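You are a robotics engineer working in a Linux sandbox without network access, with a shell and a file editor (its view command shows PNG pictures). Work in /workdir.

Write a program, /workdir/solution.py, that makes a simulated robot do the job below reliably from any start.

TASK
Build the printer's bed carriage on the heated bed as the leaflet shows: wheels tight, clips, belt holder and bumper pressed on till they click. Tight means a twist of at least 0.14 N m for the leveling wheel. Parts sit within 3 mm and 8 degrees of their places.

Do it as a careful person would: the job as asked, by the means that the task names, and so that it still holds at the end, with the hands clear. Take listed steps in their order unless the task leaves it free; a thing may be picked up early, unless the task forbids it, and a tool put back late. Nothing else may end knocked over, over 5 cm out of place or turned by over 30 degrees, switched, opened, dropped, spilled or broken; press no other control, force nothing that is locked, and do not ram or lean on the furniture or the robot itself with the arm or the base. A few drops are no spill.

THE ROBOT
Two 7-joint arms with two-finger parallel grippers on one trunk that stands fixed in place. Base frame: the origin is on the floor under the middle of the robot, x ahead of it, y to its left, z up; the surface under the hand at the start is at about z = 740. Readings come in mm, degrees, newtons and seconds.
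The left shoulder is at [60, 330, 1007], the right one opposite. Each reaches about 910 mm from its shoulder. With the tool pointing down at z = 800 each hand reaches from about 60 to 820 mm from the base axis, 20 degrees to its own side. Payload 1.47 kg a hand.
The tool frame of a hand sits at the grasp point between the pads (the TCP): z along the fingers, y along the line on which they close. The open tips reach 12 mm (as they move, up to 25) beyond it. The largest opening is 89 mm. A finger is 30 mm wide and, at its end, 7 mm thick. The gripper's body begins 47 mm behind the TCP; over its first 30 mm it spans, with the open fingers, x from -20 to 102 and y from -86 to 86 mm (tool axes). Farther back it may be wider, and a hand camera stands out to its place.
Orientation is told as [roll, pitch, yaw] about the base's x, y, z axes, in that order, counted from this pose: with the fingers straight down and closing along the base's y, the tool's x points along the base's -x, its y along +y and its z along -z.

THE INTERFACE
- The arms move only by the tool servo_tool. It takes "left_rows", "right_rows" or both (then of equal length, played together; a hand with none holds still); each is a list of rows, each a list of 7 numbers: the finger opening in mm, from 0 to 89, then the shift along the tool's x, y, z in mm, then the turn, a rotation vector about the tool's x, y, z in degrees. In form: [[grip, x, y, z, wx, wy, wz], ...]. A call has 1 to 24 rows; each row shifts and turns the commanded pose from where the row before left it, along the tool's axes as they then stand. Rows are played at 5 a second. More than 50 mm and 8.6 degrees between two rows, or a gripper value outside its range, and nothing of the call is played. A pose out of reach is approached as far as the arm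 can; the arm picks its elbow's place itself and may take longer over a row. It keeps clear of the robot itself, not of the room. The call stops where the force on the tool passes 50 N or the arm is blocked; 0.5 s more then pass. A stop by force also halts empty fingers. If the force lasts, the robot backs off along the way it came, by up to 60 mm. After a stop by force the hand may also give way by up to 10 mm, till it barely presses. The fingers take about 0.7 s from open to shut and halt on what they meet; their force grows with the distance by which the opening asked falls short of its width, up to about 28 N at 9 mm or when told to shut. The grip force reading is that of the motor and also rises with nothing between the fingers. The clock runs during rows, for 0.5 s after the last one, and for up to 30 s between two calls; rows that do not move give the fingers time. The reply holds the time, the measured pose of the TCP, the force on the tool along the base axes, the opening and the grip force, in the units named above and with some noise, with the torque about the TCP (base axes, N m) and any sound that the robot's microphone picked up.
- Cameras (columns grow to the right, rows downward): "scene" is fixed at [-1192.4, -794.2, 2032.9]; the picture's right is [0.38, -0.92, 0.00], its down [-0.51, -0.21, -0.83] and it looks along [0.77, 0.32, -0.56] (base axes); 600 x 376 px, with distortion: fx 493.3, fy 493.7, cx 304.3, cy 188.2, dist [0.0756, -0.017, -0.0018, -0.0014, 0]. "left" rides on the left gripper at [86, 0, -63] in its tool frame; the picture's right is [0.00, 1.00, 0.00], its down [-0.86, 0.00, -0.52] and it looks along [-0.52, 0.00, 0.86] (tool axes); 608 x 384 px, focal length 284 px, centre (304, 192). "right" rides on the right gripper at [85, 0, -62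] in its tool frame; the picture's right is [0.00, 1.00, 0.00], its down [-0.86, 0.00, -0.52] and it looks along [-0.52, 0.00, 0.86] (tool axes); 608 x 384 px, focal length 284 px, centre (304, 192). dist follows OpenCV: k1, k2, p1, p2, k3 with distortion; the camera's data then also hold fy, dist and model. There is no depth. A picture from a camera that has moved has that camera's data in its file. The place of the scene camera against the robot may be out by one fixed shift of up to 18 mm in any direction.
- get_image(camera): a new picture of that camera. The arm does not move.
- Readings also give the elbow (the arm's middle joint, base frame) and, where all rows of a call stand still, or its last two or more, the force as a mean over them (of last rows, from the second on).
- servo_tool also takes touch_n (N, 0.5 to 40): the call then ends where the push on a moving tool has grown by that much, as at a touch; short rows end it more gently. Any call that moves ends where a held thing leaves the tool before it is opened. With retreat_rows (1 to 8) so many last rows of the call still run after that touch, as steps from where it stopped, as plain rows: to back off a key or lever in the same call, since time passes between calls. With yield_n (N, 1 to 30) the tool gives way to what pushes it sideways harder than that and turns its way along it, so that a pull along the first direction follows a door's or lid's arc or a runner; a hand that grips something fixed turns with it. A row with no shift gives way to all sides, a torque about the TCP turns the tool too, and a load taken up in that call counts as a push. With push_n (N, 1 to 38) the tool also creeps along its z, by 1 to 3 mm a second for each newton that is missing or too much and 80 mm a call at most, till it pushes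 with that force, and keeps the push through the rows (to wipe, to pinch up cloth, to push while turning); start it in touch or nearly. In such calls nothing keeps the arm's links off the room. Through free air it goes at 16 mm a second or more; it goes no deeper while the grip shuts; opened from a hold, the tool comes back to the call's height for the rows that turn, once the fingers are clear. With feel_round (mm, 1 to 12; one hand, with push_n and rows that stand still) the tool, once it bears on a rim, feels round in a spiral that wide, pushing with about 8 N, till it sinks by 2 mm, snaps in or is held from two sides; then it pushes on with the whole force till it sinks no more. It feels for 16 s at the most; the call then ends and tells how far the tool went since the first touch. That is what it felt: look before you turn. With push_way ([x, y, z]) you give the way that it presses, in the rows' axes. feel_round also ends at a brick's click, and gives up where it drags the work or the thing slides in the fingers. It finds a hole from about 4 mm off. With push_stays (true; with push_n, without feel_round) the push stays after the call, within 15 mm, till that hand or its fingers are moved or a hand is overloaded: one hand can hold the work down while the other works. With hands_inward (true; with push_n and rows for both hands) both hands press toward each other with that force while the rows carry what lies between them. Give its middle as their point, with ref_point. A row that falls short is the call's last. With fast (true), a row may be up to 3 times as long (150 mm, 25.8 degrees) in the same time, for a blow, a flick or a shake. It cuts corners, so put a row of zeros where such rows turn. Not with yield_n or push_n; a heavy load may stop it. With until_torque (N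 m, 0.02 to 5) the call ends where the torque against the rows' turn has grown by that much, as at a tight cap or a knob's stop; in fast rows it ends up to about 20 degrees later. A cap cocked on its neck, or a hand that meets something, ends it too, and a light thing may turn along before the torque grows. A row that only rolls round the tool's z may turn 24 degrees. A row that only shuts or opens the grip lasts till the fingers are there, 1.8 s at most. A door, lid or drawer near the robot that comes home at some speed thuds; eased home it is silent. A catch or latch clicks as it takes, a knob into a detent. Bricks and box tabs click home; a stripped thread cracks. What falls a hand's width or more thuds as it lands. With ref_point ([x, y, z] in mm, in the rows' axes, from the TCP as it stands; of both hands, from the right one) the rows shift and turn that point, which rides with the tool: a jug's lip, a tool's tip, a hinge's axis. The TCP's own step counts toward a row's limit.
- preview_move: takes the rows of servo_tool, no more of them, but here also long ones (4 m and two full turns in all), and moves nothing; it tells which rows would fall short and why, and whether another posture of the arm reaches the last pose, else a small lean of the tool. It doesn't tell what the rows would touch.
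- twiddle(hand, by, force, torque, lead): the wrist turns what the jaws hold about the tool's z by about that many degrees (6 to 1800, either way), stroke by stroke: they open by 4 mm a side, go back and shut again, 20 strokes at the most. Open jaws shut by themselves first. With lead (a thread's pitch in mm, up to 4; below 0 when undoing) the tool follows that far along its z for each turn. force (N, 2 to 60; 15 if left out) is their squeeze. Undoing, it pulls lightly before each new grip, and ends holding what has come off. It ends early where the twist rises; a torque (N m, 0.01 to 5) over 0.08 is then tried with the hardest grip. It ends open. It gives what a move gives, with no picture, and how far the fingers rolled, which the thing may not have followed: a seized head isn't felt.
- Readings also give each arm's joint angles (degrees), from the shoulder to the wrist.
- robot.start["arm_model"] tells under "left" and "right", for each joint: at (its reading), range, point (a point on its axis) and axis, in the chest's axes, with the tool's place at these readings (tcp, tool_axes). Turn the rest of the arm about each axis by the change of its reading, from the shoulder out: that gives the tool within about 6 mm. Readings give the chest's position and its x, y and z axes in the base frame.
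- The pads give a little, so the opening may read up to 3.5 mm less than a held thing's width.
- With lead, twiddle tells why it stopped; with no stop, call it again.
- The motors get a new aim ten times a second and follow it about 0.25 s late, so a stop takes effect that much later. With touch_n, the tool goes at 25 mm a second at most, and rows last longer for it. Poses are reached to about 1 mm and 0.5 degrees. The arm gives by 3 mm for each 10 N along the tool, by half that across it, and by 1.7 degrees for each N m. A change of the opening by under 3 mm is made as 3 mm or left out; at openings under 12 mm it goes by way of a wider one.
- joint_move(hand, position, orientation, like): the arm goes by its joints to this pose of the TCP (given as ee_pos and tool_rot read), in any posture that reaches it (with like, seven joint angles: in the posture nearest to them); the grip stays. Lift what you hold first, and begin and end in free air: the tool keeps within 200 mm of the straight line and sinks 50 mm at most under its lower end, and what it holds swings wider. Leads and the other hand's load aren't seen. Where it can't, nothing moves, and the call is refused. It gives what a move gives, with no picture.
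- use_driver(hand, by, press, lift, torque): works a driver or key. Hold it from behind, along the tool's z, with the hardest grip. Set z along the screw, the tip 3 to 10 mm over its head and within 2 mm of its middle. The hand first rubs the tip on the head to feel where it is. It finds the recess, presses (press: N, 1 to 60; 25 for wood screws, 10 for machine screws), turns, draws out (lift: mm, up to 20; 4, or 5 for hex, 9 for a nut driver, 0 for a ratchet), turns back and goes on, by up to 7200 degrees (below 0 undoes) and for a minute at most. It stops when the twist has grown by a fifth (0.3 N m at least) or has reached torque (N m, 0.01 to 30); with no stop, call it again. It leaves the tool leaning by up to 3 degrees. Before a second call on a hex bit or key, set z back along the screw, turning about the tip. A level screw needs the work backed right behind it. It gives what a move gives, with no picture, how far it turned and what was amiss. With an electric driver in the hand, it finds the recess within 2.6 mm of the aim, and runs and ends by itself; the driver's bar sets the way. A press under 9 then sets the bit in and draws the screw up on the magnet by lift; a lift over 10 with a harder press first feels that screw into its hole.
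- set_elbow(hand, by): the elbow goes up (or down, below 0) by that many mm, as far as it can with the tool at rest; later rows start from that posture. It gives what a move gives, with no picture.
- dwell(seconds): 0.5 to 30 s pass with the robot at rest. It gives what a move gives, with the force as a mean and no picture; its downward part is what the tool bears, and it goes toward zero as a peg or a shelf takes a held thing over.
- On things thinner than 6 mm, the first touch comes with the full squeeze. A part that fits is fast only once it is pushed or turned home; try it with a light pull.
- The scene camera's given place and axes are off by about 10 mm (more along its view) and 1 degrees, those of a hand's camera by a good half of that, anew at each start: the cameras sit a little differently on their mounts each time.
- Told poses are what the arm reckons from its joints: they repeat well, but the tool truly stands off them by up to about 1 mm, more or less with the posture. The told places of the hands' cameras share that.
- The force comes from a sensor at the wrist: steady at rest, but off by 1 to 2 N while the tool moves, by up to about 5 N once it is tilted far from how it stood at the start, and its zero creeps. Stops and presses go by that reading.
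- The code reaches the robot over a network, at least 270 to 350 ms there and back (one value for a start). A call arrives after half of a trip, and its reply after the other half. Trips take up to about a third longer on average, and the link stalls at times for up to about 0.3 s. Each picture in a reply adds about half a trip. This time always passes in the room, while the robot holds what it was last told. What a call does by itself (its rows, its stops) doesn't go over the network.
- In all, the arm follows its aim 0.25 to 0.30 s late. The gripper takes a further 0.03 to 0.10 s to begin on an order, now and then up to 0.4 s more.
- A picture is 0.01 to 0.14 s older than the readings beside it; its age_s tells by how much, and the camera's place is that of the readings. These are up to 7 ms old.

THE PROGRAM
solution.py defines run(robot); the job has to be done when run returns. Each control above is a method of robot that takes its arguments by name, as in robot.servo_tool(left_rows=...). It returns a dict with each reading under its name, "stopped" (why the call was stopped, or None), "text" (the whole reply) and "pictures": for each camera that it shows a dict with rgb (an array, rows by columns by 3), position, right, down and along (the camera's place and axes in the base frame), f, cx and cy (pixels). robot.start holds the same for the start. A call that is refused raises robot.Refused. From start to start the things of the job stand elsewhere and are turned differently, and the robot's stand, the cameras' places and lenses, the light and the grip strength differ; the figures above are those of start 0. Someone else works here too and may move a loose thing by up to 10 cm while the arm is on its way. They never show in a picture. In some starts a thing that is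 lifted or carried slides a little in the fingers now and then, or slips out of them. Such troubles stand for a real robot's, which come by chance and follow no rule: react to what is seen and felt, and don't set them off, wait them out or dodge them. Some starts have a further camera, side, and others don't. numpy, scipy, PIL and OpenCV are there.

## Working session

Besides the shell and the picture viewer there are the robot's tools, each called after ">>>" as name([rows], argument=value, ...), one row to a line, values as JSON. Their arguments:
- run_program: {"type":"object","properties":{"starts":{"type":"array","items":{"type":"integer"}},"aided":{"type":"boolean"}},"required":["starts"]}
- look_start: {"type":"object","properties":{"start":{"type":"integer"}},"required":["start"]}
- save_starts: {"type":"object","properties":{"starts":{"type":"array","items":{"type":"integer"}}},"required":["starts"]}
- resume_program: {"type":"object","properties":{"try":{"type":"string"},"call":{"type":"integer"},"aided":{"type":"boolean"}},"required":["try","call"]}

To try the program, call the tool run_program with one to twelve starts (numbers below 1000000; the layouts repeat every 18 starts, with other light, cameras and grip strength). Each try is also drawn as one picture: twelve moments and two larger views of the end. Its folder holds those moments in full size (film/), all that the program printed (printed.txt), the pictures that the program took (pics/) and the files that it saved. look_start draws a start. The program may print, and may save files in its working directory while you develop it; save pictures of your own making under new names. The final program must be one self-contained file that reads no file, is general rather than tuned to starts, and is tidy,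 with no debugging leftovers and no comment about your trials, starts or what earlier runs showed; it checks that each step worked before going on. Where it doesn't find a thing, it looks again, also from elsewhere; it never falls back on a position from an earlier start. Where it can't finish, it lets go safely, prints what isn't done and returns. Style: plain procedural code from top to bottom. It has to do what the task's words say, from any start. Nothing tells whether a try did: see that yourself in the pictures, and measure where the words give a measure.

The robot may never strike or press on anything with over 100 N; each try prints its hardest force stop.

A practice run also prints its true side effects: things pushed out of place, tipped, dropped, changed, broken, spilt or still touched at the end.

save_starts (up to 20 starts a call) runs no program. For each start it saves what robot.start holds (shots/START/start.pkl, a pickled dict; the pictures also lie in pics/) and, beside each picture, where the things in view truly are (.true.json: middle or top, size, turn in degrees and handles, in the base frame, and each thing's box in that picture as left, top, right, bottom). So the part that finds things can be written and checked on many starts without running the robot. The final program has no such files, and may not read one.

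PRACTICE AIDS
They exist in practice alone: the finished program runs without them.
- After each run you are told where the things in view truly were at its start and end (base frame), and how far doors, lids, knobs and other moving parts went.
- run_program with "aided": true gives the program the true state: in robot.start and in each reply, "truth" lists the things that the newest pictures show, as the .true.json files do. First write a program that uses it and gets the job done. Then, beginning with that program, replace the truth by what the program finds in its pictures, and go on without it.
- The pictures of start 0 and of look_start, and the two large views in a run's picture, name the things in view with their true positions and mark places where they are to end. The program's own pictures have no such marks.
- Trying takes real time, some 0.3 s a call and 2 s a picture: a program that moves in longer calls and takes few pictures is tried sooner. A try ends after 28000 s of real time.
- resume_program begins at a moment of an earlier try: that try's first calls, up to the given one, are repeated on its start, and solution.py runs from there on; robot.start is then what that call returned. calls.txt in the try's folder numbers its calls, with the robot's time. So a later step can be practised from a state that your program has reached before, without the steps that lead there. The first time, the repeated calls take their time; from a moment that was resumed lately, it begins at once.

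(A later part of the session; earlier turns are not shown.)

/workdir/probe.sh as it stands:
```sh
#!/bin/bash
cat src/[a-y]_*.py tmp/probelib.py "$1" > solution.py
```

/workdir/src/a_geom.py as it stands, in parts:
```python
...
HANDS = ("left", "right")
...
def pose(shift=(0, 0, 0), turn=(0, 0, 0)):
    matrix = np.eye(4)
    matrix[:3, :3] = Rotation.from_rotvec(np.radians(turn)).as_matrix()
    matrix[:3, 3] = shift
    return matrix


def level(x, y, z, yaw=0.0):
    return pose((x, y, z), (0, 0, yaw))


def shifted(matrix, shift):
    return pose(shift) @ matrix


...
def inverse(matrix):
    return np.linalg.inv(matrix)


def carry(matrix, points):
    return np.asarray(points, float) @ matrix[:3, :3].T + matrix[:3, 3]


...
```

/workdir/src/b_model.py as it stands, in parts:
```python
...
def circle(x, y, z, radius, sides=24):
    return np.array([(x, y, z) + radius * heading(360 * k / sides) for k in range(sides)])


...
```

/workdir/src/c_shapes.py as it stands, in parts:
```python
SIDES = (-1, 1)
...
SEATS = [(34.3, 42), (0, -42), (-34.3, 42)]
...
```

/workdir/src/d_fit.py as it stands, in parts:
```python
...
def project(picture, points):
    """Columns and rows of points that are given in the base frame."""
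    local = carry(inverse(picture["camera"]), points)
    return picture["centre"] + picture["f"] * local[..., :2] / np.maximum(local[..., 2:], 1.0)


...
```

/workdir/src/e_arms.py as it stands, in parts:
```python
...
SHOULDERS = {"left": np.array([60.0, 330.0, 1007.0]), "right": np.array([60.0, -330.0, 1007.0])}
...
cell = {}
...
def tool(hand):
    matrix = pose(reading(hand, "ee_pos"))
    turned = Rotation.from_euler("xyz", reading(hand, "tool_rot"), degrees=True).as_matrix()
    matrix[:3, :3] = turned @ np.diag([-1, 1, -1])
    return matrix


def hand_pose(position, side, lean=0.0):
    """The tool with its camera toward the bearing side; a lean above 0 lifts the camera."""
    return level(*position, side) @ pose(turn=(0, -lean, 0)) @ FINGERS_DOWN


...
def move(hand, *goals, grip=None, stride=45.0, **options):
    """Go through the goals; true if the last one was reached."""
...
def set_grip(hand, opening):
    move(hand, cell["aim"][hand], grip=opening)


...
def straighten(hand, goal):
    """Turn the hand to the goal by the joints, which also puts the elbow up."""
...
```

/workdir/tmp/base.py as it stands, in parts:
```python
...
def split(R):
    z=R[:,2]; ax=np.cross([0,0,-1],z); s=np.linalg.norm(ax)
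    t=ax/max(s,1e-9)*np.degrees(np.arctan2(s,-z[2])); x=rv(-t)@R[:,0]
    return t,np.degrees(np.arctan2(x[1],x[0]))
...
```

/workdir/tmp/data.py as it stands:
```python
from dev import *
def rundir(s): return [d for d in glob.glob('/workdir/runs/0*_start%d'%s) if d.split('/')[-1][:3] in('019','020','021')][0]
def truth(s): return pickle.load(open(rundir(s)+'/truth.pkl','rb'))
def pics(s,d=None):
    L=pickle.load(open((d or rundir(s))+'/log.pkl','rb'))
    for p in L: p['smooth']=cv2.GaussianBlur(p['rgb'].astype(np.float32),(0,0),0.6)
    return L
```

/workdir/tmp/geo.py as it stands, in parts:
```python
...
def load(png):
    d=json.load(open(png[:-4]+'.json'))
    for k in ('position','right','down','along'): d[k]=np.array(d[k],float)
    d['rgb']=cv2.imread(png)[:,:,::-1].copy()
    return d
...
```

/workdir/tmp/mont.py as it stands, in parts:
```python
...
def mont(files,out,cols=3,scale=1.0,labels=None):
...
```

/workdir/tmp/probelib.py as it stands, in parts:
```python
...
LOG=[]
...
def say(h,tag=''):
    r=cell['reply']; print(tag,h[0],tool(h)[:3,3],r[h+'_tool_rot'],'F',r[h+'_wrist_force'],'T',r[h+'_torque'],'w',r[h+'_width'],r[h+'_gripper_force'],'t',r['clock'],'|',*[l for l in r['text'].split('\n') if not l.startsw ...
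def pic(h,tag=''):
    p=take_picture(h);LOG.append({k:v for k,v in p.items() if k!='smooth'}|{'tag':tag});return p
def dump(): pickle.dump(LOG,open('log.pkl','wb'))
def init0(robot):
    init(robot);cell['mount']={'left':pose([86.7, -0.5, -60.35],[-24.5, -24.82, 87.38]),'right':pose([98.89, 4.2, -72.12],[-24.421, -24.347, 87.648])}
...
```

View /workdir/tmp/sv9.png

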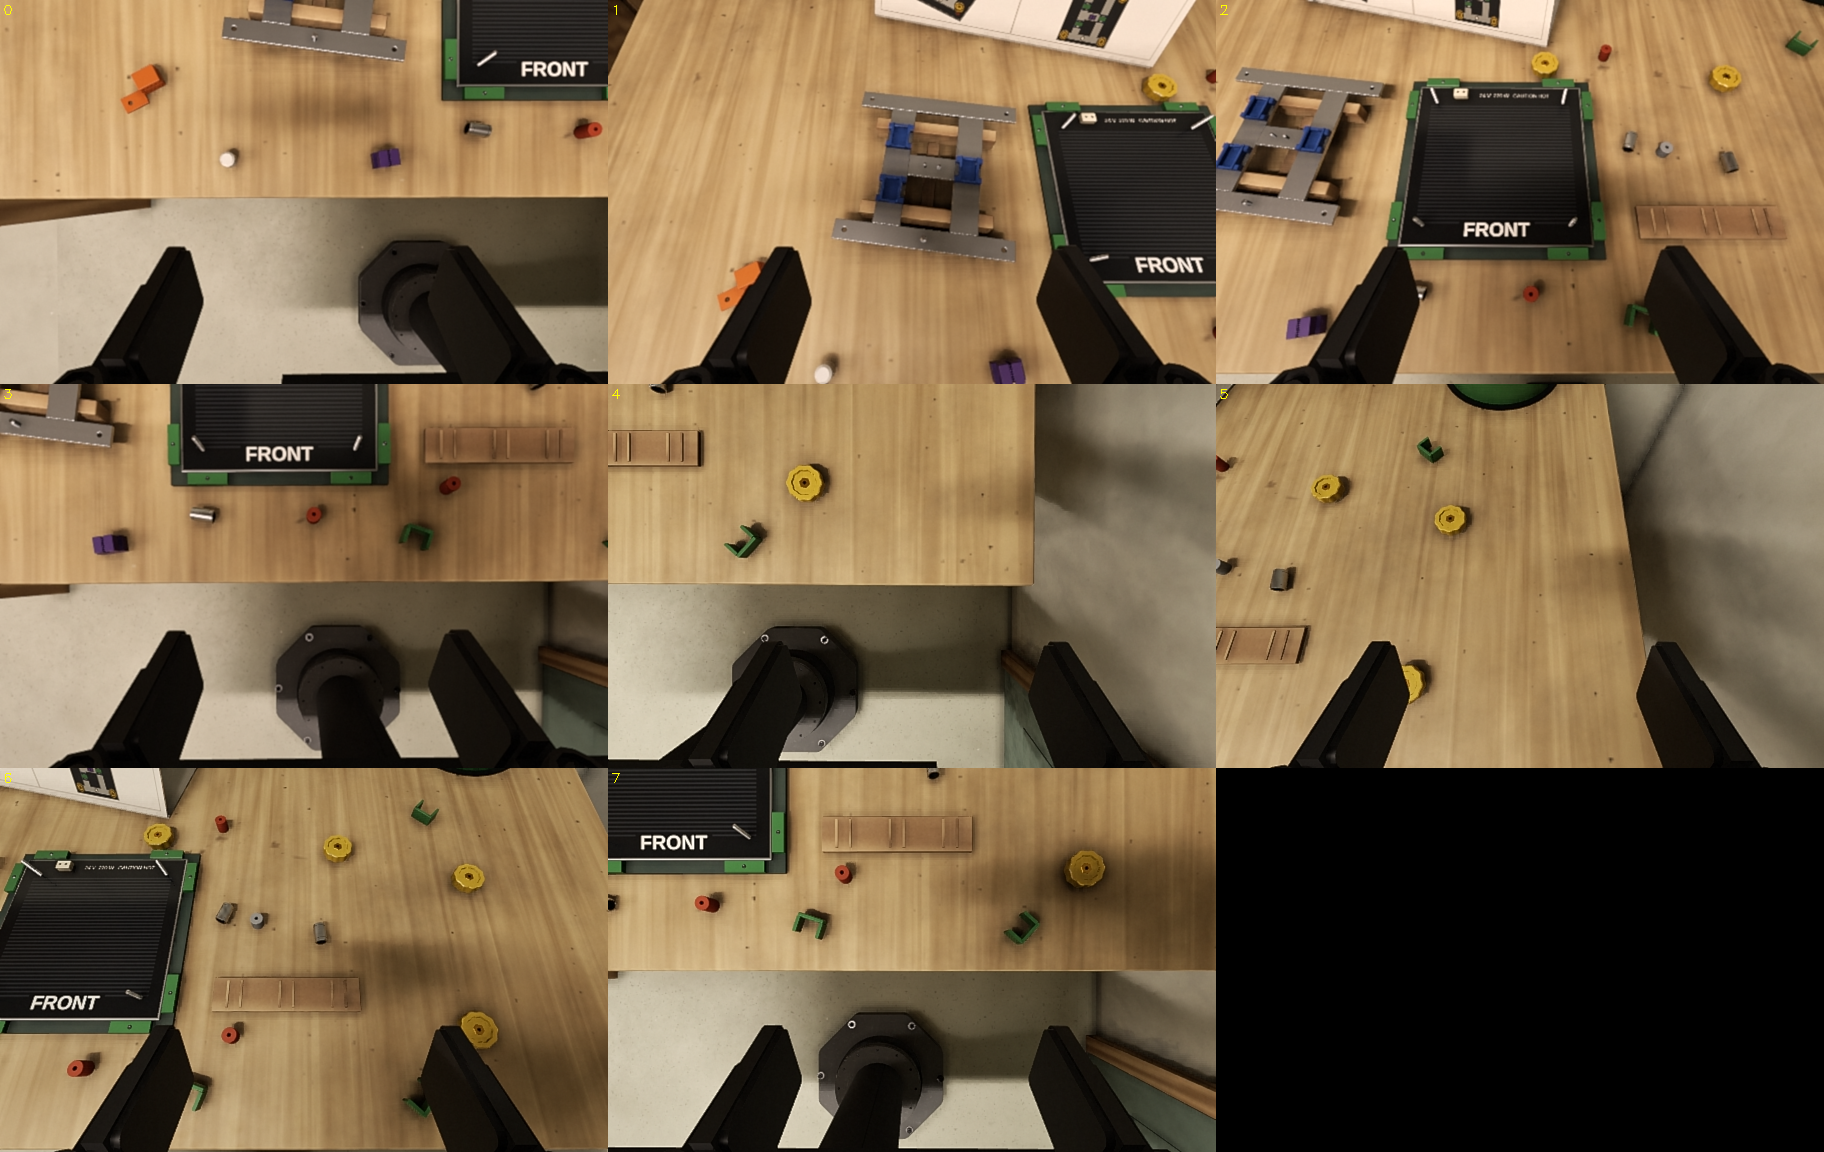

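```bash
cd /workdir/tmp && cat > v2.py <<'E'
from data import *
import sys
def ortho(p,z,S=2.0):
    xs=np.arange(1100,150,-S);ys=np.arange(750,-750,-S)
    X,Y=np.meshgrid(xs,ys,indexing='ij');P=np.stack([X,Y,np.full_like(X,z)],-1)
    uv=project(p,P).astype(np.float32)
    m=np.ones(p['rgb'].shape[:2],np.uint8)
    for bodies,where in p['blockers']:
        for b in bodies:
            cv2.fillConvexPoly(m,cv2.convexHull(project(p,carry(where,b['points'])).clip(-3000,3000).astype(np.int32)),0)
    m=cv2.erode(m,np.ones((21,21)))
    im=cv2.remap(p['rgb'],uv,None,cv2.INTER_LINEAR);ok=cv2.remap(m,uv,None,cv2.INTER_NEAREST)>0
    ok&=carry(inverse(p['camera']),P)[...,2]>50
    d=np.linalg.norm(P-p['camera'][:3,3],axis=-1)
    return im,np.where(ok,d,1e9)
ims=[]
for s in range(18):
    L=pics(s);o=[ortho(p,742) for p in L]
    k=np.argmin([d for _,d in o],0);im=np.take_along_axis(np.array([i for i,_ in o]),k[None,...,None],0)[0][:,:,::-1].copy()
    im[np.min([d for _,d in o],0)>1e8]=0
    for sy in (330,-330): cv2.circle(im,(int((750-sy)/2),int((1100-60)/2)),int(725/2),(255,0,0),1)
    ims.append(im)
for j in range(3): mont(ims[6*j:6*j+6],'/workdir/tmp/or%d.png'%j,2,1.0,[str(i) for i in range(6*j,6*j+6)])
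E
python v2.py
```

```text
(no output)
```

View /workdir/tmp/or0.png

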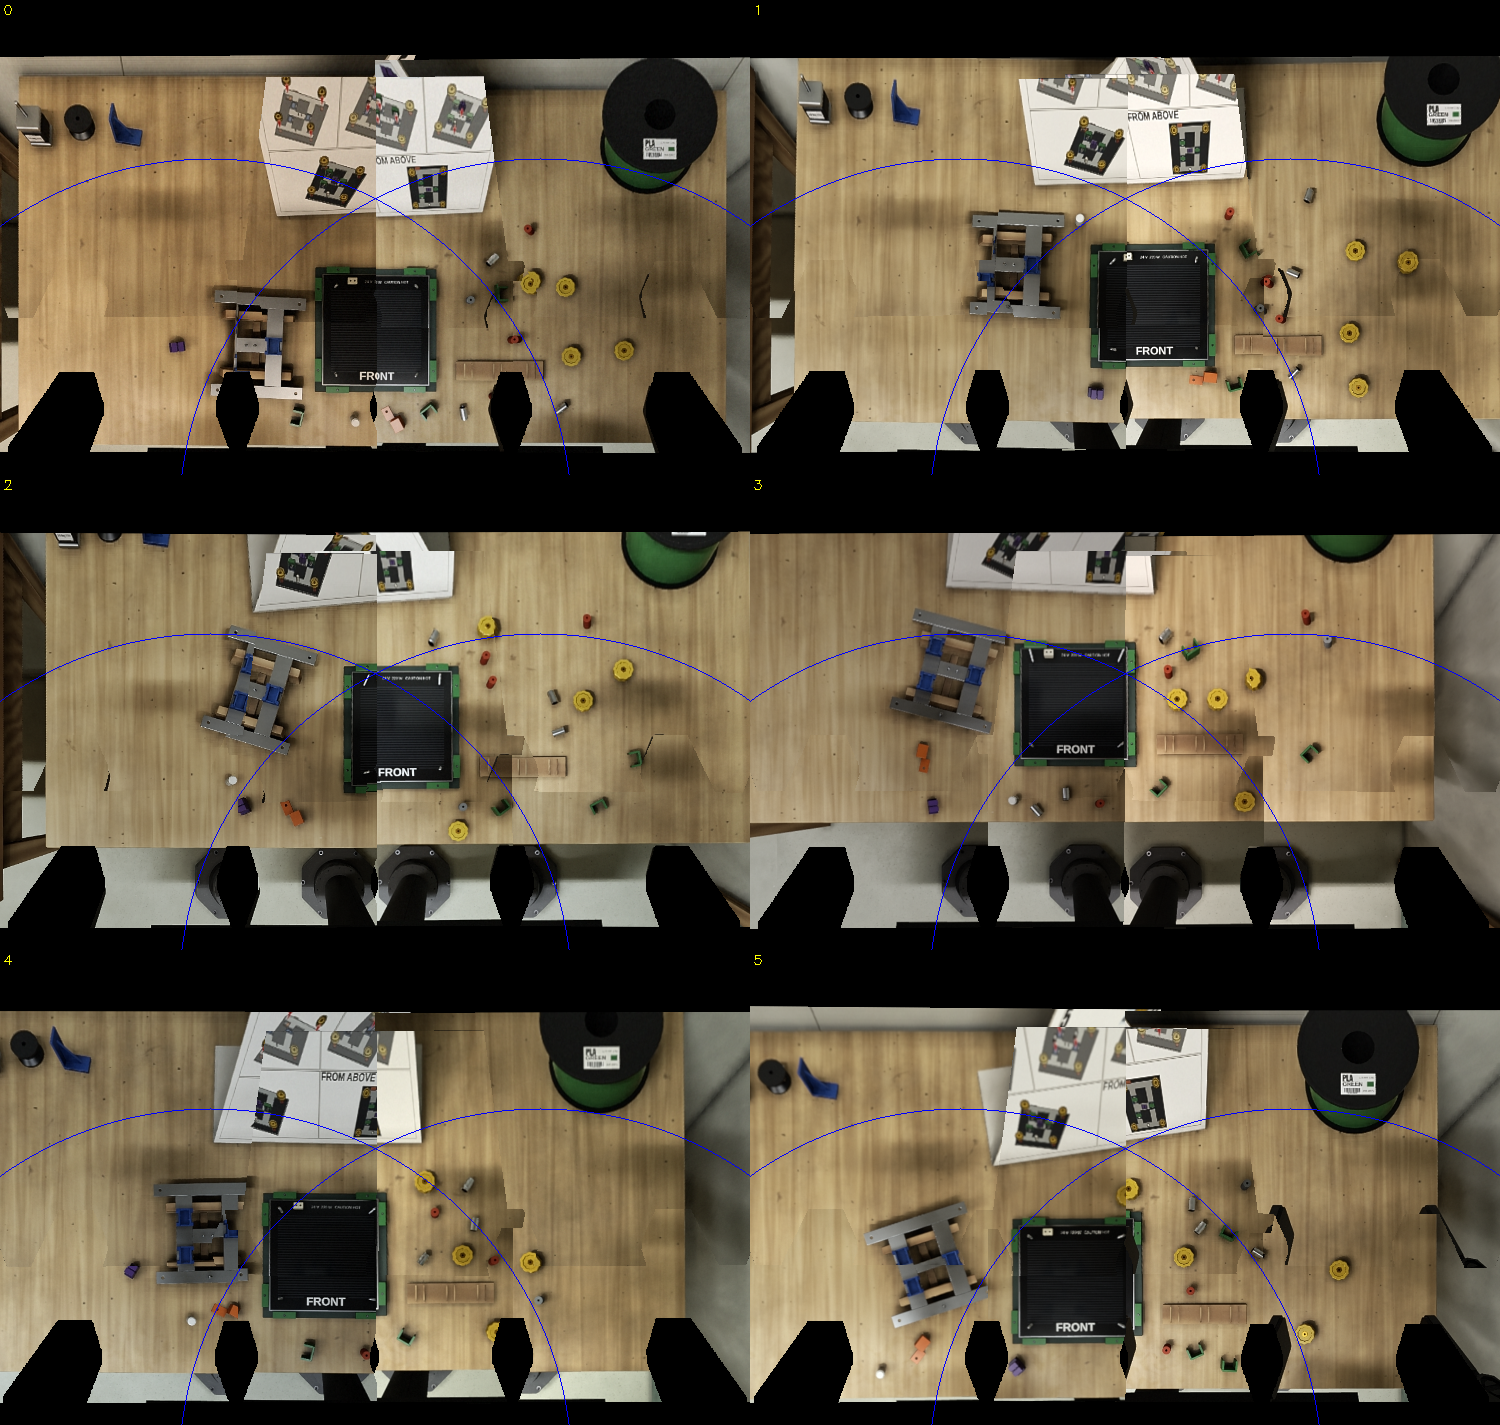

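View /workdir/tmp/or1.png

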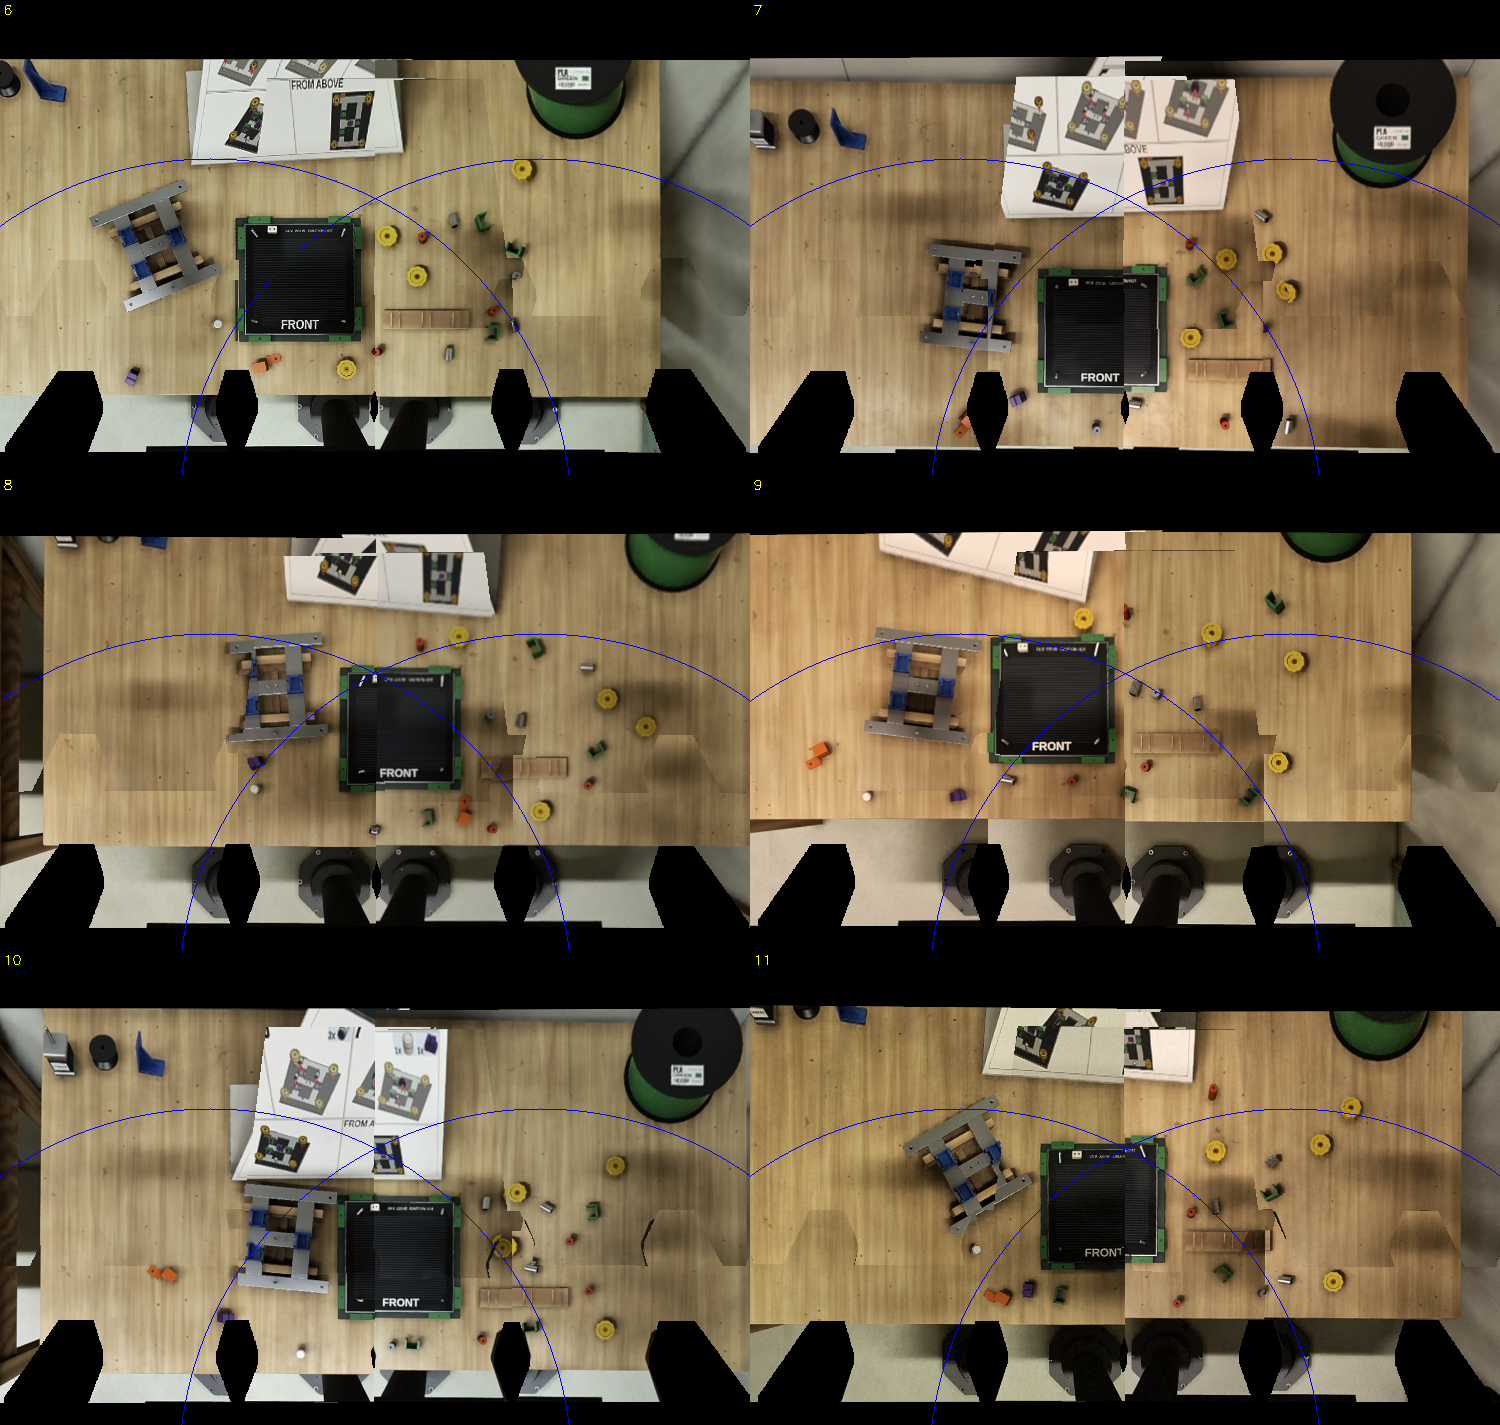

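View /workdir/tmp/or2.png

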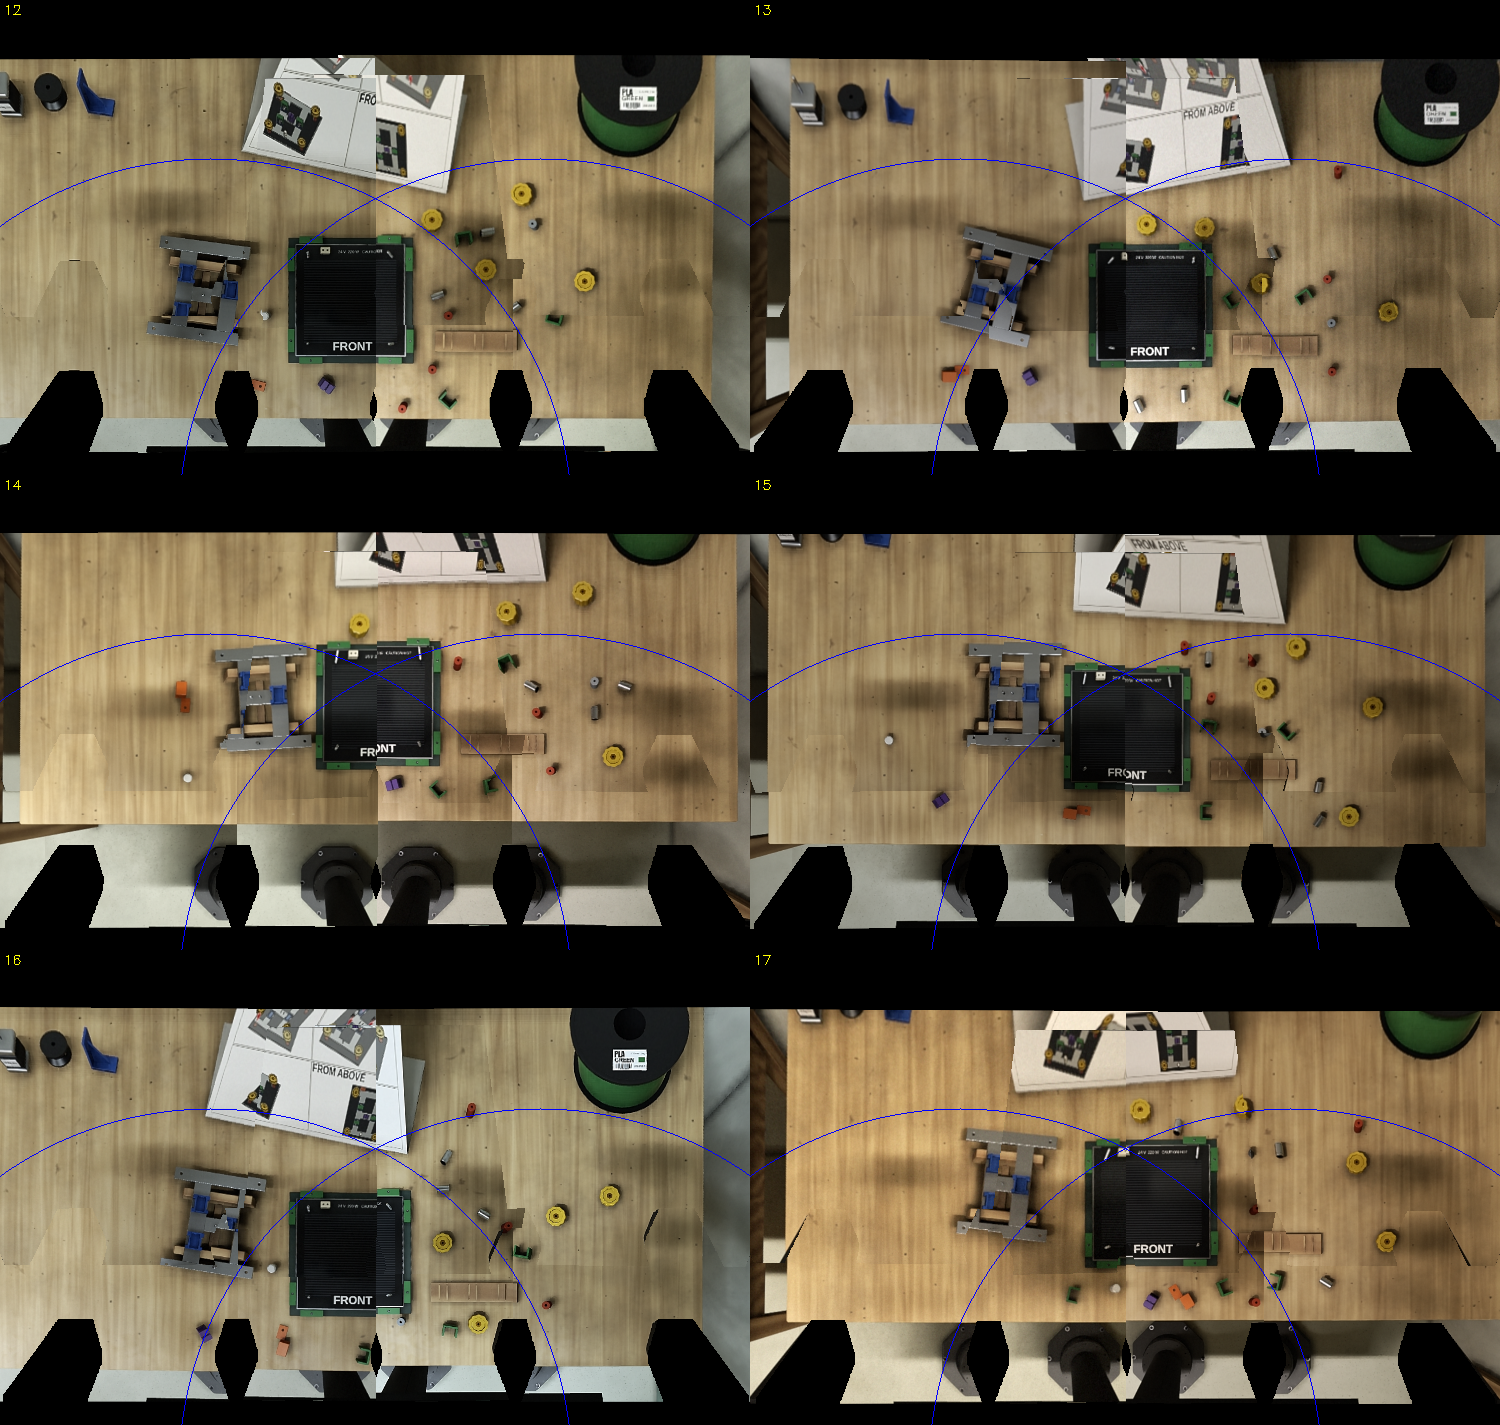

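```bash
cd /workdir/tmp && python - <<'E'
from data import *
import json
seen=set()
for f in sorted(glob.glob('/workdir/shots/*/pics/*.true.json')+glob.glob('/workdir/start0/pics/*.true.json')):
    j=json.load(open(f))
    if isinstance(j,dict): j=j.get('things',j)
    for t in j:
        if not any(k in t['name'] for k in('spacer','wheel','clip','bearing','cover','holder','bumper','plate')):
            key=(f.split('/')[3],t['name'])
            if key not in seen: seen.add(key);print(key,{k:v for k,v in t.items() if k not in('box','name')})
for s in range(18):
    for t in truth(s):
        if not any(k in t['name'] for k in('spacer','wheel','clip','bearing','cover','holder','bumper','plate')): print(s,t)
E
ls /workdir/shots/5/pics /workdir/runs/007_start0/pics | head -60
```

```text
('0', 'heated bed') {'centre': [442.0, 0.0, 761.0], 'size': [220.0, 220.0, 32.0], 'yaw': -90.0, 'tilt': 0, 'foot_top_z': [745.0, 777.0]}
0 {'name': 'heated bed', 'centre': [442.0, 0.0, 761.0], 'size': [220.0, 220.0, 32.0], 'yaw': -90.0, 'tilt': 0, 'foot_top_z': [745.0, 777.0]}
0 {'name': 'carriage rest', 'centre': [410.0, 240.0, 752.0], 'size': [150.0, 126.0, 24.0], 'yaw': -92.0, 'tilt': 0, 'foot_top_z': [740.0, 764.0]}
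0 {'name': 'printed bracket', 'centre': [823.0, 497.0, 762.0], 'size': [50.0, 30.0, 45.0], 'yaw': -99.0, 'tilt': 0, 'foot_top_z': [740.0, 785.0]}
/workdir/runs/007_start0/pics:
000_left.json
000_left.png
000_right.json
000_right.png
000_scene.json
000_scene.png
007_left.json
007_left.png
011_left.json
011_left.png
014_left.json
014_left.png
018_left.json
018_left.png
021_left.json
021_left.png
025_left.json
025_left.png
029_left.json
029_left.png
032_left.json
032_left.png
036_left.json
036_left.png
041_left.json
041_left.png
045_left.json
045_left.png
048_left.json
048_left.png
052_left.json
052_left.png
056_left.json
056_left.png
059_left.json
059_left.png
063_left.json
063_left.png
067_left.json
067_left.png
070_left.json
070_left.png
074_left.json
074_left.png
078_left.json
078_left.png
081_left.json
081_left.png
085_left.json
085_left.png
089_left.json
089_left.png
093_left.json
093_left.png
096_left.json
096_left.png
100_left.json
100_left.png
109_right.json
```

```bash
cd /workdir/tmp && cat > v3.py <<'E'
from data import *
def logs(p):
    L=np.log(p['smooth']+6);return np.stack([L[...,0]-L[...,1],L[...,1]-L[...,2],L[...,1]],-1)
for s in range(18):
    out=[]
    for p in pics(s):
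        c=logs(p).reshape(-1,3);m=(c[:,0]>0.03)&(c[:,1]>0.2)&(c[:,2]>4.2)
        w=np.median(c[m],0);out.append('%.2f/%.2f/%3d'%(w[0],w[1],np.exp(w[2])-6))
    print(s,' '.join(out))
ims=[]
for s,i in ((0,7),(0,3),(11,2),(16,7),(9,2),(8,6)):
    p=pics(s)[i];c=logs(p);f=c.reshape(-1,3);m=(f[:,0]>0.03)&(f[:,1]>0.2)&(f[:,2]>4.2);w=np.median(f[m],0)
    d=c-w
    ims+=[p['rgb'][:,:,::-1].copy(),np.clip(128+np.stack([d[...,1]*300,d[...,2]*60,d[...,0]*500],-1),0,255).astype('u1')]
mont(ims,'a.png',4,0.8)
E
python v3.py
```

```text
0 0.20/0.38/145 0.22/0.41/126 0.23/0.42/111 0.22/0.40/119 0.16/0.34/107 0.16/0.34/106 0.17/0.35/112 0.16/0.33/115
1 0.14/0.32/151 0.15/0.34/142 0.15/0.34/146 0.13/0.31/139 0.17/0.34/135 0.16/0.35/126 0.16/0.35/145 0.17/0.34/130
2 0.11/0.30/138 0.13/0.32/132 0.13/0.33/124 0.14/0.32/126 0.12/0.31/129 0.13/0.32/142 0.13/0.32/142 0.13/0.32/130
3 0.14/0.29/133 0.15/0.30/121 0.16/0.32/116 0.18/0.32/104 0.16/0.31/154 0.18/0.33/145 0.19/0.34/141 0.18/0.33/125
4 0.11/0.28/143 0.13/0.30/121 0.14/0.31/107 0.13/0.29/103 0.16/0.35/133 0.16/0.36/119 0.16/0.37/116 0.16/0.36/122
5 0.13/0.32/159 0.15/0.35/145 0.17/0.36/121 0.17/0.35/115 0.17/0.34/122 0.17/0.34/120 0.17/0.35/117 0.16/0.33/127
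6 0.09/0.28/162 0.10/0.31/156 0.12/0.34/135 0.12/0.33/138 0.11/0.34/138 0.10/0.35/151 0.12/0.36/129 0.12/0.36/129
7 0.15/0.32/140 0.18/0.34/123 0.20/0.36/119 0.17/0.34/136 0.24/0.38/112 0.24/0.38/112 0.25/0.39/109 0.23/0.37/135
8 0.15/0.32/156 0.16/0.35/128 0.17/0.35/133 0.17/0.35/126 0.16/0.34/121 0.16/0.35/120 0.15/0.35/119 0.15/0.33/123
9 0.22/0.37/153 0.22/0.39/152 0.25/0.41/138 0.26/0.41/112 0.18/0.37/142 0.20/0.40/135 0.21/0.42/127 0.20/0.39/121
10 0.11/0.26/162 0.12/0.28/145 0.12/0.28/148 0.12/0.27/161 0.12/0.30/126 0.12/0.31/117 0.13/0.32/114 0.14/0.31/113
11 0.17/0.43/133 0.18/0.44/137 0.19/0.45/116 0.19/0.44/112 0.21/0.37/135 0.21/0.38/125 0.22/0.39/129 0.21/0.38/119
12 0.09/0.30/136 0.10/0.32/138 0.12/0.33/115 0.11/0.30/120 0.15/0.34/132 0.14/0.35/131 0.15/0.36/113 0.15/0.34/129
13 0.14/0.29/134 0.15/0.30/125 0.15/0.31/115 0.14/0.28/130 0.16/0.31/116 0.16/0.32/111 0.16/0.32/124 0.16/0.31/125
14 0.12/0.30/177 0.14/0.33/152 0.14/0.34/148 0.15/0.33/137 0.17/0.31/135 0.18/0.33/126 0.18/0.33/138 0.18/0.32/118
15 0.14/0.31/140 0.15/0.33/125 0.16/0.33/125 0.16/0.33/122 0.18/0.36/101 0.19/0.37/106 0.20/0.38/106 0.18/0.36/117
16 0.09/0.26/156 0.10/0.27/142 0.11/0.29/128 0.11/0.28/122 0.09/0.27/131 0.09/0.27/142 0.10/0.28/122 0.10/0.28/122
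17 0.19/0.39/162 0.21/0.41/152 0.22/0.42/128 0.21/0.40/135 0.21/0.38/118 0.22/0.39/120 0.21/0.39/121 0.20/0.37/125
```

View /workdir/tmp/a.png

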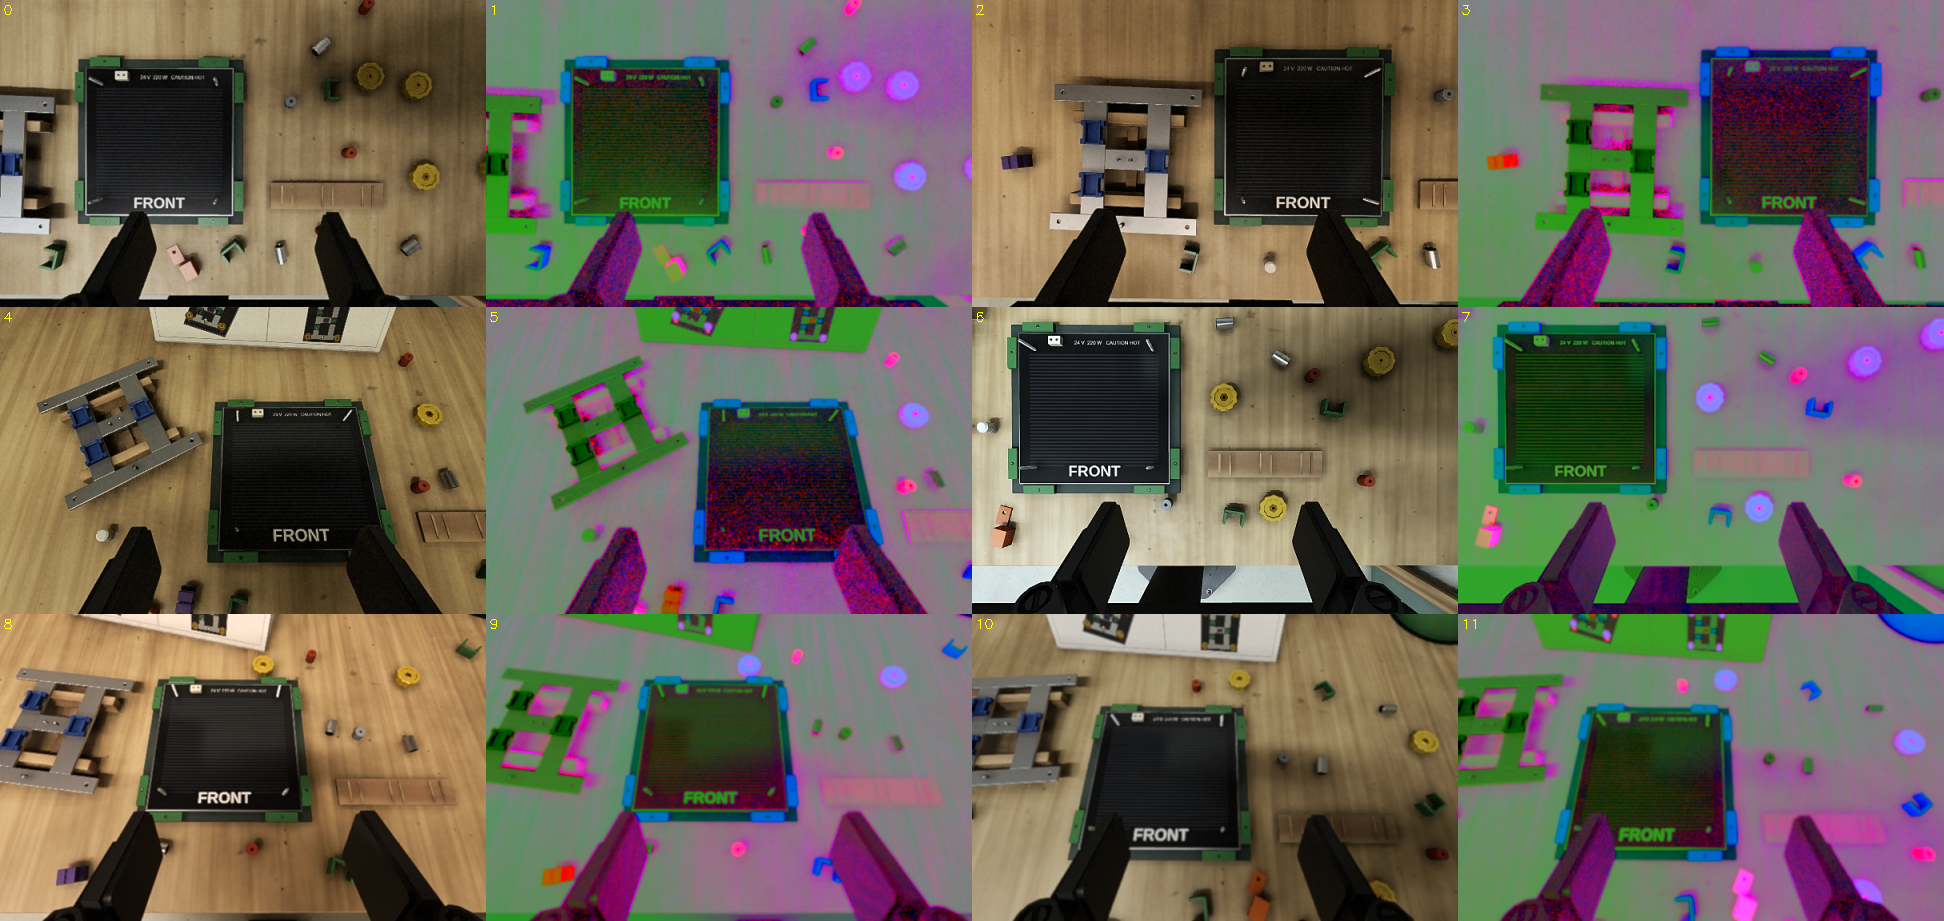

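```bash
cd /workdir/tmp && cat > v4.py <<'E'
from data import *
def tint(p):
    L=np.log(p['smooth']+6);c=np.stack([L[...,0]-L[...,1],L[...,1]-L[...,2],L[...,1]],-1)
    f=c.reshape(-1,3);m=(f[:,0]>0.03)&(f[:,1]>0.2)&(f[:,2]>4.2)
    return c-np.median(f[m],0)
def ramp(v,a,b): return np.clip((v-a)/(b-a),0,1)
def classes(t):
    a,b,v=t[...,0],t[...,1],t[...,2]
    return {'green':ramp(a,-.3,-.45)*ramp(b,-.2,-.05)*ramp(v,-1.8,-1.4),
            'blue':ramp(a,-.3,-.45)*ramp(b,-.5,-.7)*ramp(v,-2.2,-1.8),
            'white':ramp(b,-.15,-.22)*ramp(v,-.25,0),
            'rack':ramp(a-0.55*b,.02,.06)*ramp(a,.3,.2)*ramp(v,-1,-.7)}
CELL=2.5
XS,YS=np.arange(150,1150,CELL),np.arange(-750,750,CELL)
def top_view(pictures,name,z):
    grid=np.stack(np.meshgrid(XS,YS,[z],indexing='ij'),-1)[:,:,0]
    total=count=0
    for p in pictures:
        uv=project(p,grid).astype(np.float32)
        total=total+cv2.remap(classes(p['tint'])[name]*p['free'],uv,None,cv2.INTER_LINEAR)
        count=count+cv2.remap(p['free'],uv,None,cv2.INTER_LINEAR)
    return total/np.maximum(count,1)
def stencil(rects,yaw,n):
    k=np.zeros((2*n+1,2*n+1),np.float32)
    for x0,x1,y0,y1 in rects:
        c=carry(level(0,0,0,yaw),[(x0,y0,0),(x1,y0,0),(x1,y1,0),(x0,y1,0)])[:,1::-1]/CELL+n
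        cv2.fillConvexPoly(k,np.round(c*8).astype(np.int32),1,shift=3)
    return k/k.sum()
def locate(view,inside,outside,yaws):
    n=int(1.42*np.abs(inside+outside).max()/CELL);best=(-9,)
    for yaw in yaws:
        sc=cv2.filter2D(view,-1,stencil(inside,yaw,n)-stencil(outside,yaw,n),borderType=cv2.BORDER_CONSTANT)
        i,j=np.unravel_index(sc.argmax(),sc.shape);best=max(best,(sc[i,j],XS[i],YS[j],yaw))
    return best
def prep(s):
    L=pics(s)
    for p in L:
        p['tint']=tint(p);m=np.ones(p['rgb'].shape[:2],np.float32)
        for bodies,where in p['blockers']:
            for b in bodies: cv2.fillConvexPoly(m,cv2.convexHull(project(p,carry(where,b['points'])).clip(-3000,3000).astype(np.int32)),0)
        p['free']=m
    return L
BL=[(a*117-7,a*117+7,b*80-22,b*80+22) for a in SIDES for b in SIDES];BL+=[(c,d,a,b) for a,b,c,d in BL]
SE=[(x-16,x+16,y-12,y+12) for x,y in SEATS]
if __name__=='__main__':
  import time;ims=[]
  for s in range(18):
    L=prep(s);t0=time.time()
    r=[locate(top_view([L[i]],'green',751),BL,[(-100,100,-100,100)],range(-10,11,5)) for i in (2,6)]
    pl=locate(top_view(L,'blue',772),SE,[(-90,90,-90,90)],range(-180,180,5))
    tp=[t for t in truth(s) if 'plate' in t['name']][0]
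    rk=locate(top_view(L,'rack',748),[(-20,20,-85,85)],[(-35,35,-100,100)],range(-10,11,5))
    lf=locate(top_view([L[2],L[6]],'white',740),[(0,30,-215,215)],[(-30,0,-215,215),(0,30,-245,-215),(0,30,215,245)],range(-30,31,2))
    print(s,'bed',np.round(r,2).tolist(),'plate',np.round(pl,2),np.array(pl[1:])-[*tp['centre'][:2],tp['yaw']+90],'rack',np.round(rk,2),'leaf',np.round(lf,2),'%.1f'%(time.time()-t0))
E
python v4.py
```

```text
0 bed [[0.4, 440.0, -5.0, 0.0], [0.3, 440.0, -5.0, 0.0]] plate [  0.62 410.   235.    -5.  ] [ 0. -5. -3.] rack [   0.31  365.   -250.      0.  ] leaf [  0.68 670.   -10.     2.  ] 1.4
1 bed [[0.47, 485.0, -52.5, 0.0], [0.36, 487.5, -57.5, 0.0]] plate [  0.62 565.   220.     0.  ] [-2. -6.  2.] rack [   0.35  412.5  -305.      0.  ] leaf [  0.77 735.   -30.     2.  ] 1.3
2 bed [[0.76, 590.0, -62.5, 0.0], [0.58, 595.0, -45.0, 0.0]] plate [  0.64 657.5  237.5  -15.  ] [-0.5 -8.5  2. ] rack [   0.21  515.   -295.      0.  ] leaf [  0.79 842.5   57.5    4.  ] 1.3
3 bed [[0.69, 640.0, 100.0, 0.0], [0.72, 640.0, 102.5, 0.0]] plate [  0.66 692.5  350.   -15.  ] [-3.5 -2.   0. ] rack [   0.4  560.  -147.5    0. ] leaf [  0.84 870.   150.    -2.  ] 1.4
4 bed [[0.45, 487.5, 100.0, 0.0], [0.48, 490.0, 100.0, 0.0]] plate [  0.67 532.5  342.5    0.  ] [-0.5 -0.5 -2. ] rack [   0.36  410.   -150.      0.  ] leaf [  0.78 715.   120.     0.  ] 1.4
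5 bed [[0.33, 440.0, 102.5, 0.0], [0.41, 452.5, 90.0, 0.0]] plate [  0.63 472.5  395.    20.  ] [-1.5  1.   2. ] rack [   0.31  370.   -160.      0.  ] leaf [  0.68 702.5   55.     8.  ] 1.4
6 bed [[0.55, 542.5, 152.5, 0.0], [0.32, 540.0, 150.0, 0.0]] plate [  0.68 600.   437.5   20.  ] [-4.   0.5 -2. ] rack [   0.34  462.5  -100.      0.  ] leaf [  0.78 785.   157.5    4.  ] 1.4
7 bed [[0.3, 437.5, 52.5, 0.0], [0.42, 442.5, 42.5, 0.0]] plate [  0.66 502.5  307.5   -5.  ] [-2.5  0.5  1. ] rack [   0.36  365.   -210.      0.  ] leaf [  0.71 670.    22.5    2.  ] 1.5
8 bed [[0.75, 590.0, -50.0, 0.0], [0.54, 592.5, -47.5, 0.0]] plate [  0.73 660.   200.     5.  ] [-1. -2.  1.] rack [   0.19  512.5  -297.5     0.  ] leaf [  0.82 835.   -32.5   -4.  ] 1.5
9 bed [[0.73, 647.5, 147.5, 0.0], [0.56, 642.5, 147.5, 0.0]] plate [  0.64 665.   410.    -5.  ] [5. 0. 2.] rack [   0.37  567.5  -102.5     0.  ] leaf [  0.65 890.   275.   -14.  ] 1.4
10 bed [[0.49, 485.0, -47.5, 0.0], [0.3, 485.0, -47.5, 0.0]] plate [  0.64 520.   185.    -5.  ] [-4.  2.  0.] rack [   0.31  407.5  -292.5     0.  ] leaf [  0.67 642.5   82.5    0.  ] 1.4
11 bed [[0.66, 587.5, 45.0, 0.0], [0.76, 600.0, 45.0, 0.0]] plate [  0.74 657.5  312.5   30.  ] [-5.5 -4.5  0. ] rack [   0.26  517.5  -205.      0.  ] leaf [  0.7 842.5  80.   -4. ] 1.4
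12 bed [[0.47, 500.0, 47.5, 0.0], [0.51, 500.0, 50.0, 0.0]] plate [  0.63 515.   345.    -5.  ] [ 8. -2.  3.] rack [   0.36  420.   -202.5     0.  ] leaf [  0.78 760.    72.5  -12.  ] 1.4
13 bed [[0.5, 490.0, -50.0, 0.0], [0.43, 487.5, -52.5, 0.0]] plate [  0.62 525.   260.   -15.  ] [-1.  1. -1.] rack [   0.35  410.   -300.      0.  ] leaf [   0.76  737.5  -127.5    10.  ] 1.4
14 bed [[0.77, 635.0, -5.0, 0.0], [0.71, 642.5, -5.0, 0.0]] plate [  0.73 642.5  227.5    5.  ] [-5.5 -5.5  2. ] rack [   0.37  562.5  -255.      0.  ] leaf [   0.81  885.   -135.      2.  ] 1.3
15 bed [[0.68, 595.0, 0.0, 0.0], [0.65, 590.0, -7.5, 0.0]] plate [  0.71 647.5  225.     0.  ] [ 2.5 -1.   1. ] rack [   0.23  512.5  -255.      0.  ] leaf [   0.79  817.5  -112.5    -2.  ] 1.3
16 bed [[0.44, 490.0, 47.5, 0.0], [0.47, 495.0, 50.0, 0.0]] plate [  0.67 547.5  320.   -10.  ] [-0.5 -2.  -1. ] rack [   0.33  417.5  -200.      0.  ] leaf [  0.77 732.5  142.5  -12.  ] 1.4
17 bed [[0.78, 590.0, -45.0, 0.0], [0.65, 595.0, -57.5, 0.0]] plate [  0.66 622.5  240.    -5.  ] [1.5 7.  1. ] rack [   0.21  515.   -307.5     0.  ] leaf [  0.82 832.5    0.     4.  ] 1.4
```

```bash
cd /workdir/tmp && cat > v5.py <<'E'
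from v4 import *
ims=[]
for s,(x,y,yaw) in ((0,(670,-10,2)),(10,(642,82,0)),(5,(702,55,8))):
    L=prep(s)
    for i in (2,6):
        p=L[i];im=p['rgb'][:,:,::-1].copy()
        for lean,c in ((15,(0,0,255)),(20,(0,255,0)),(25,(255,0,0)),(30,(0,255,255))):
            for sy in (-215,215):
                P=carry(level(x,y,740,yaw),[(0,sy,0),(266*np.tan(np.radians(lean)),sy,266)]);u=project(p,P).astype(int)
                cv2.line(im,tuple(u[0].tolist()),tuple(u[1].tolist()),c,1)
        ims.append(im[:200])
mont(ims,'a.png',2,1.5)
E
python v5.py
cat > p10.py <<'E'
VERB=False
def run(robot):
    init0(robot)
    for h in HANDS:
        s=np.sign(SHOULDERS[h][1]);p=np.array([380,s*430,1000])
        move(h,pose(p-tool(h)[:3,3])@tool(h));straighten(h,hand_pose(p,0))
    g=hand_pose((0,0,0),90,118);g=shifted(g,np.array([420,-170,1080])-(g@cell['mount']['right'])[:3,3])
    move('right',hand_pose((420,-300,1000),90));print(move('right',g));say('right')
    for side in (0,-45,-90,90):
        move('left',hand_pose((420,130,960),side))
        for w in (89,50,28,0) if side in(0,90) else (50,):
            set_grip('left',w);p=pic('right','grip');LOG[-1]['other']=tool('left');LOG[-1]['w']=w
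    dump()
E
cd /workdir && ./probe.sh tmp/p10.py
```

```text
(no output)
```

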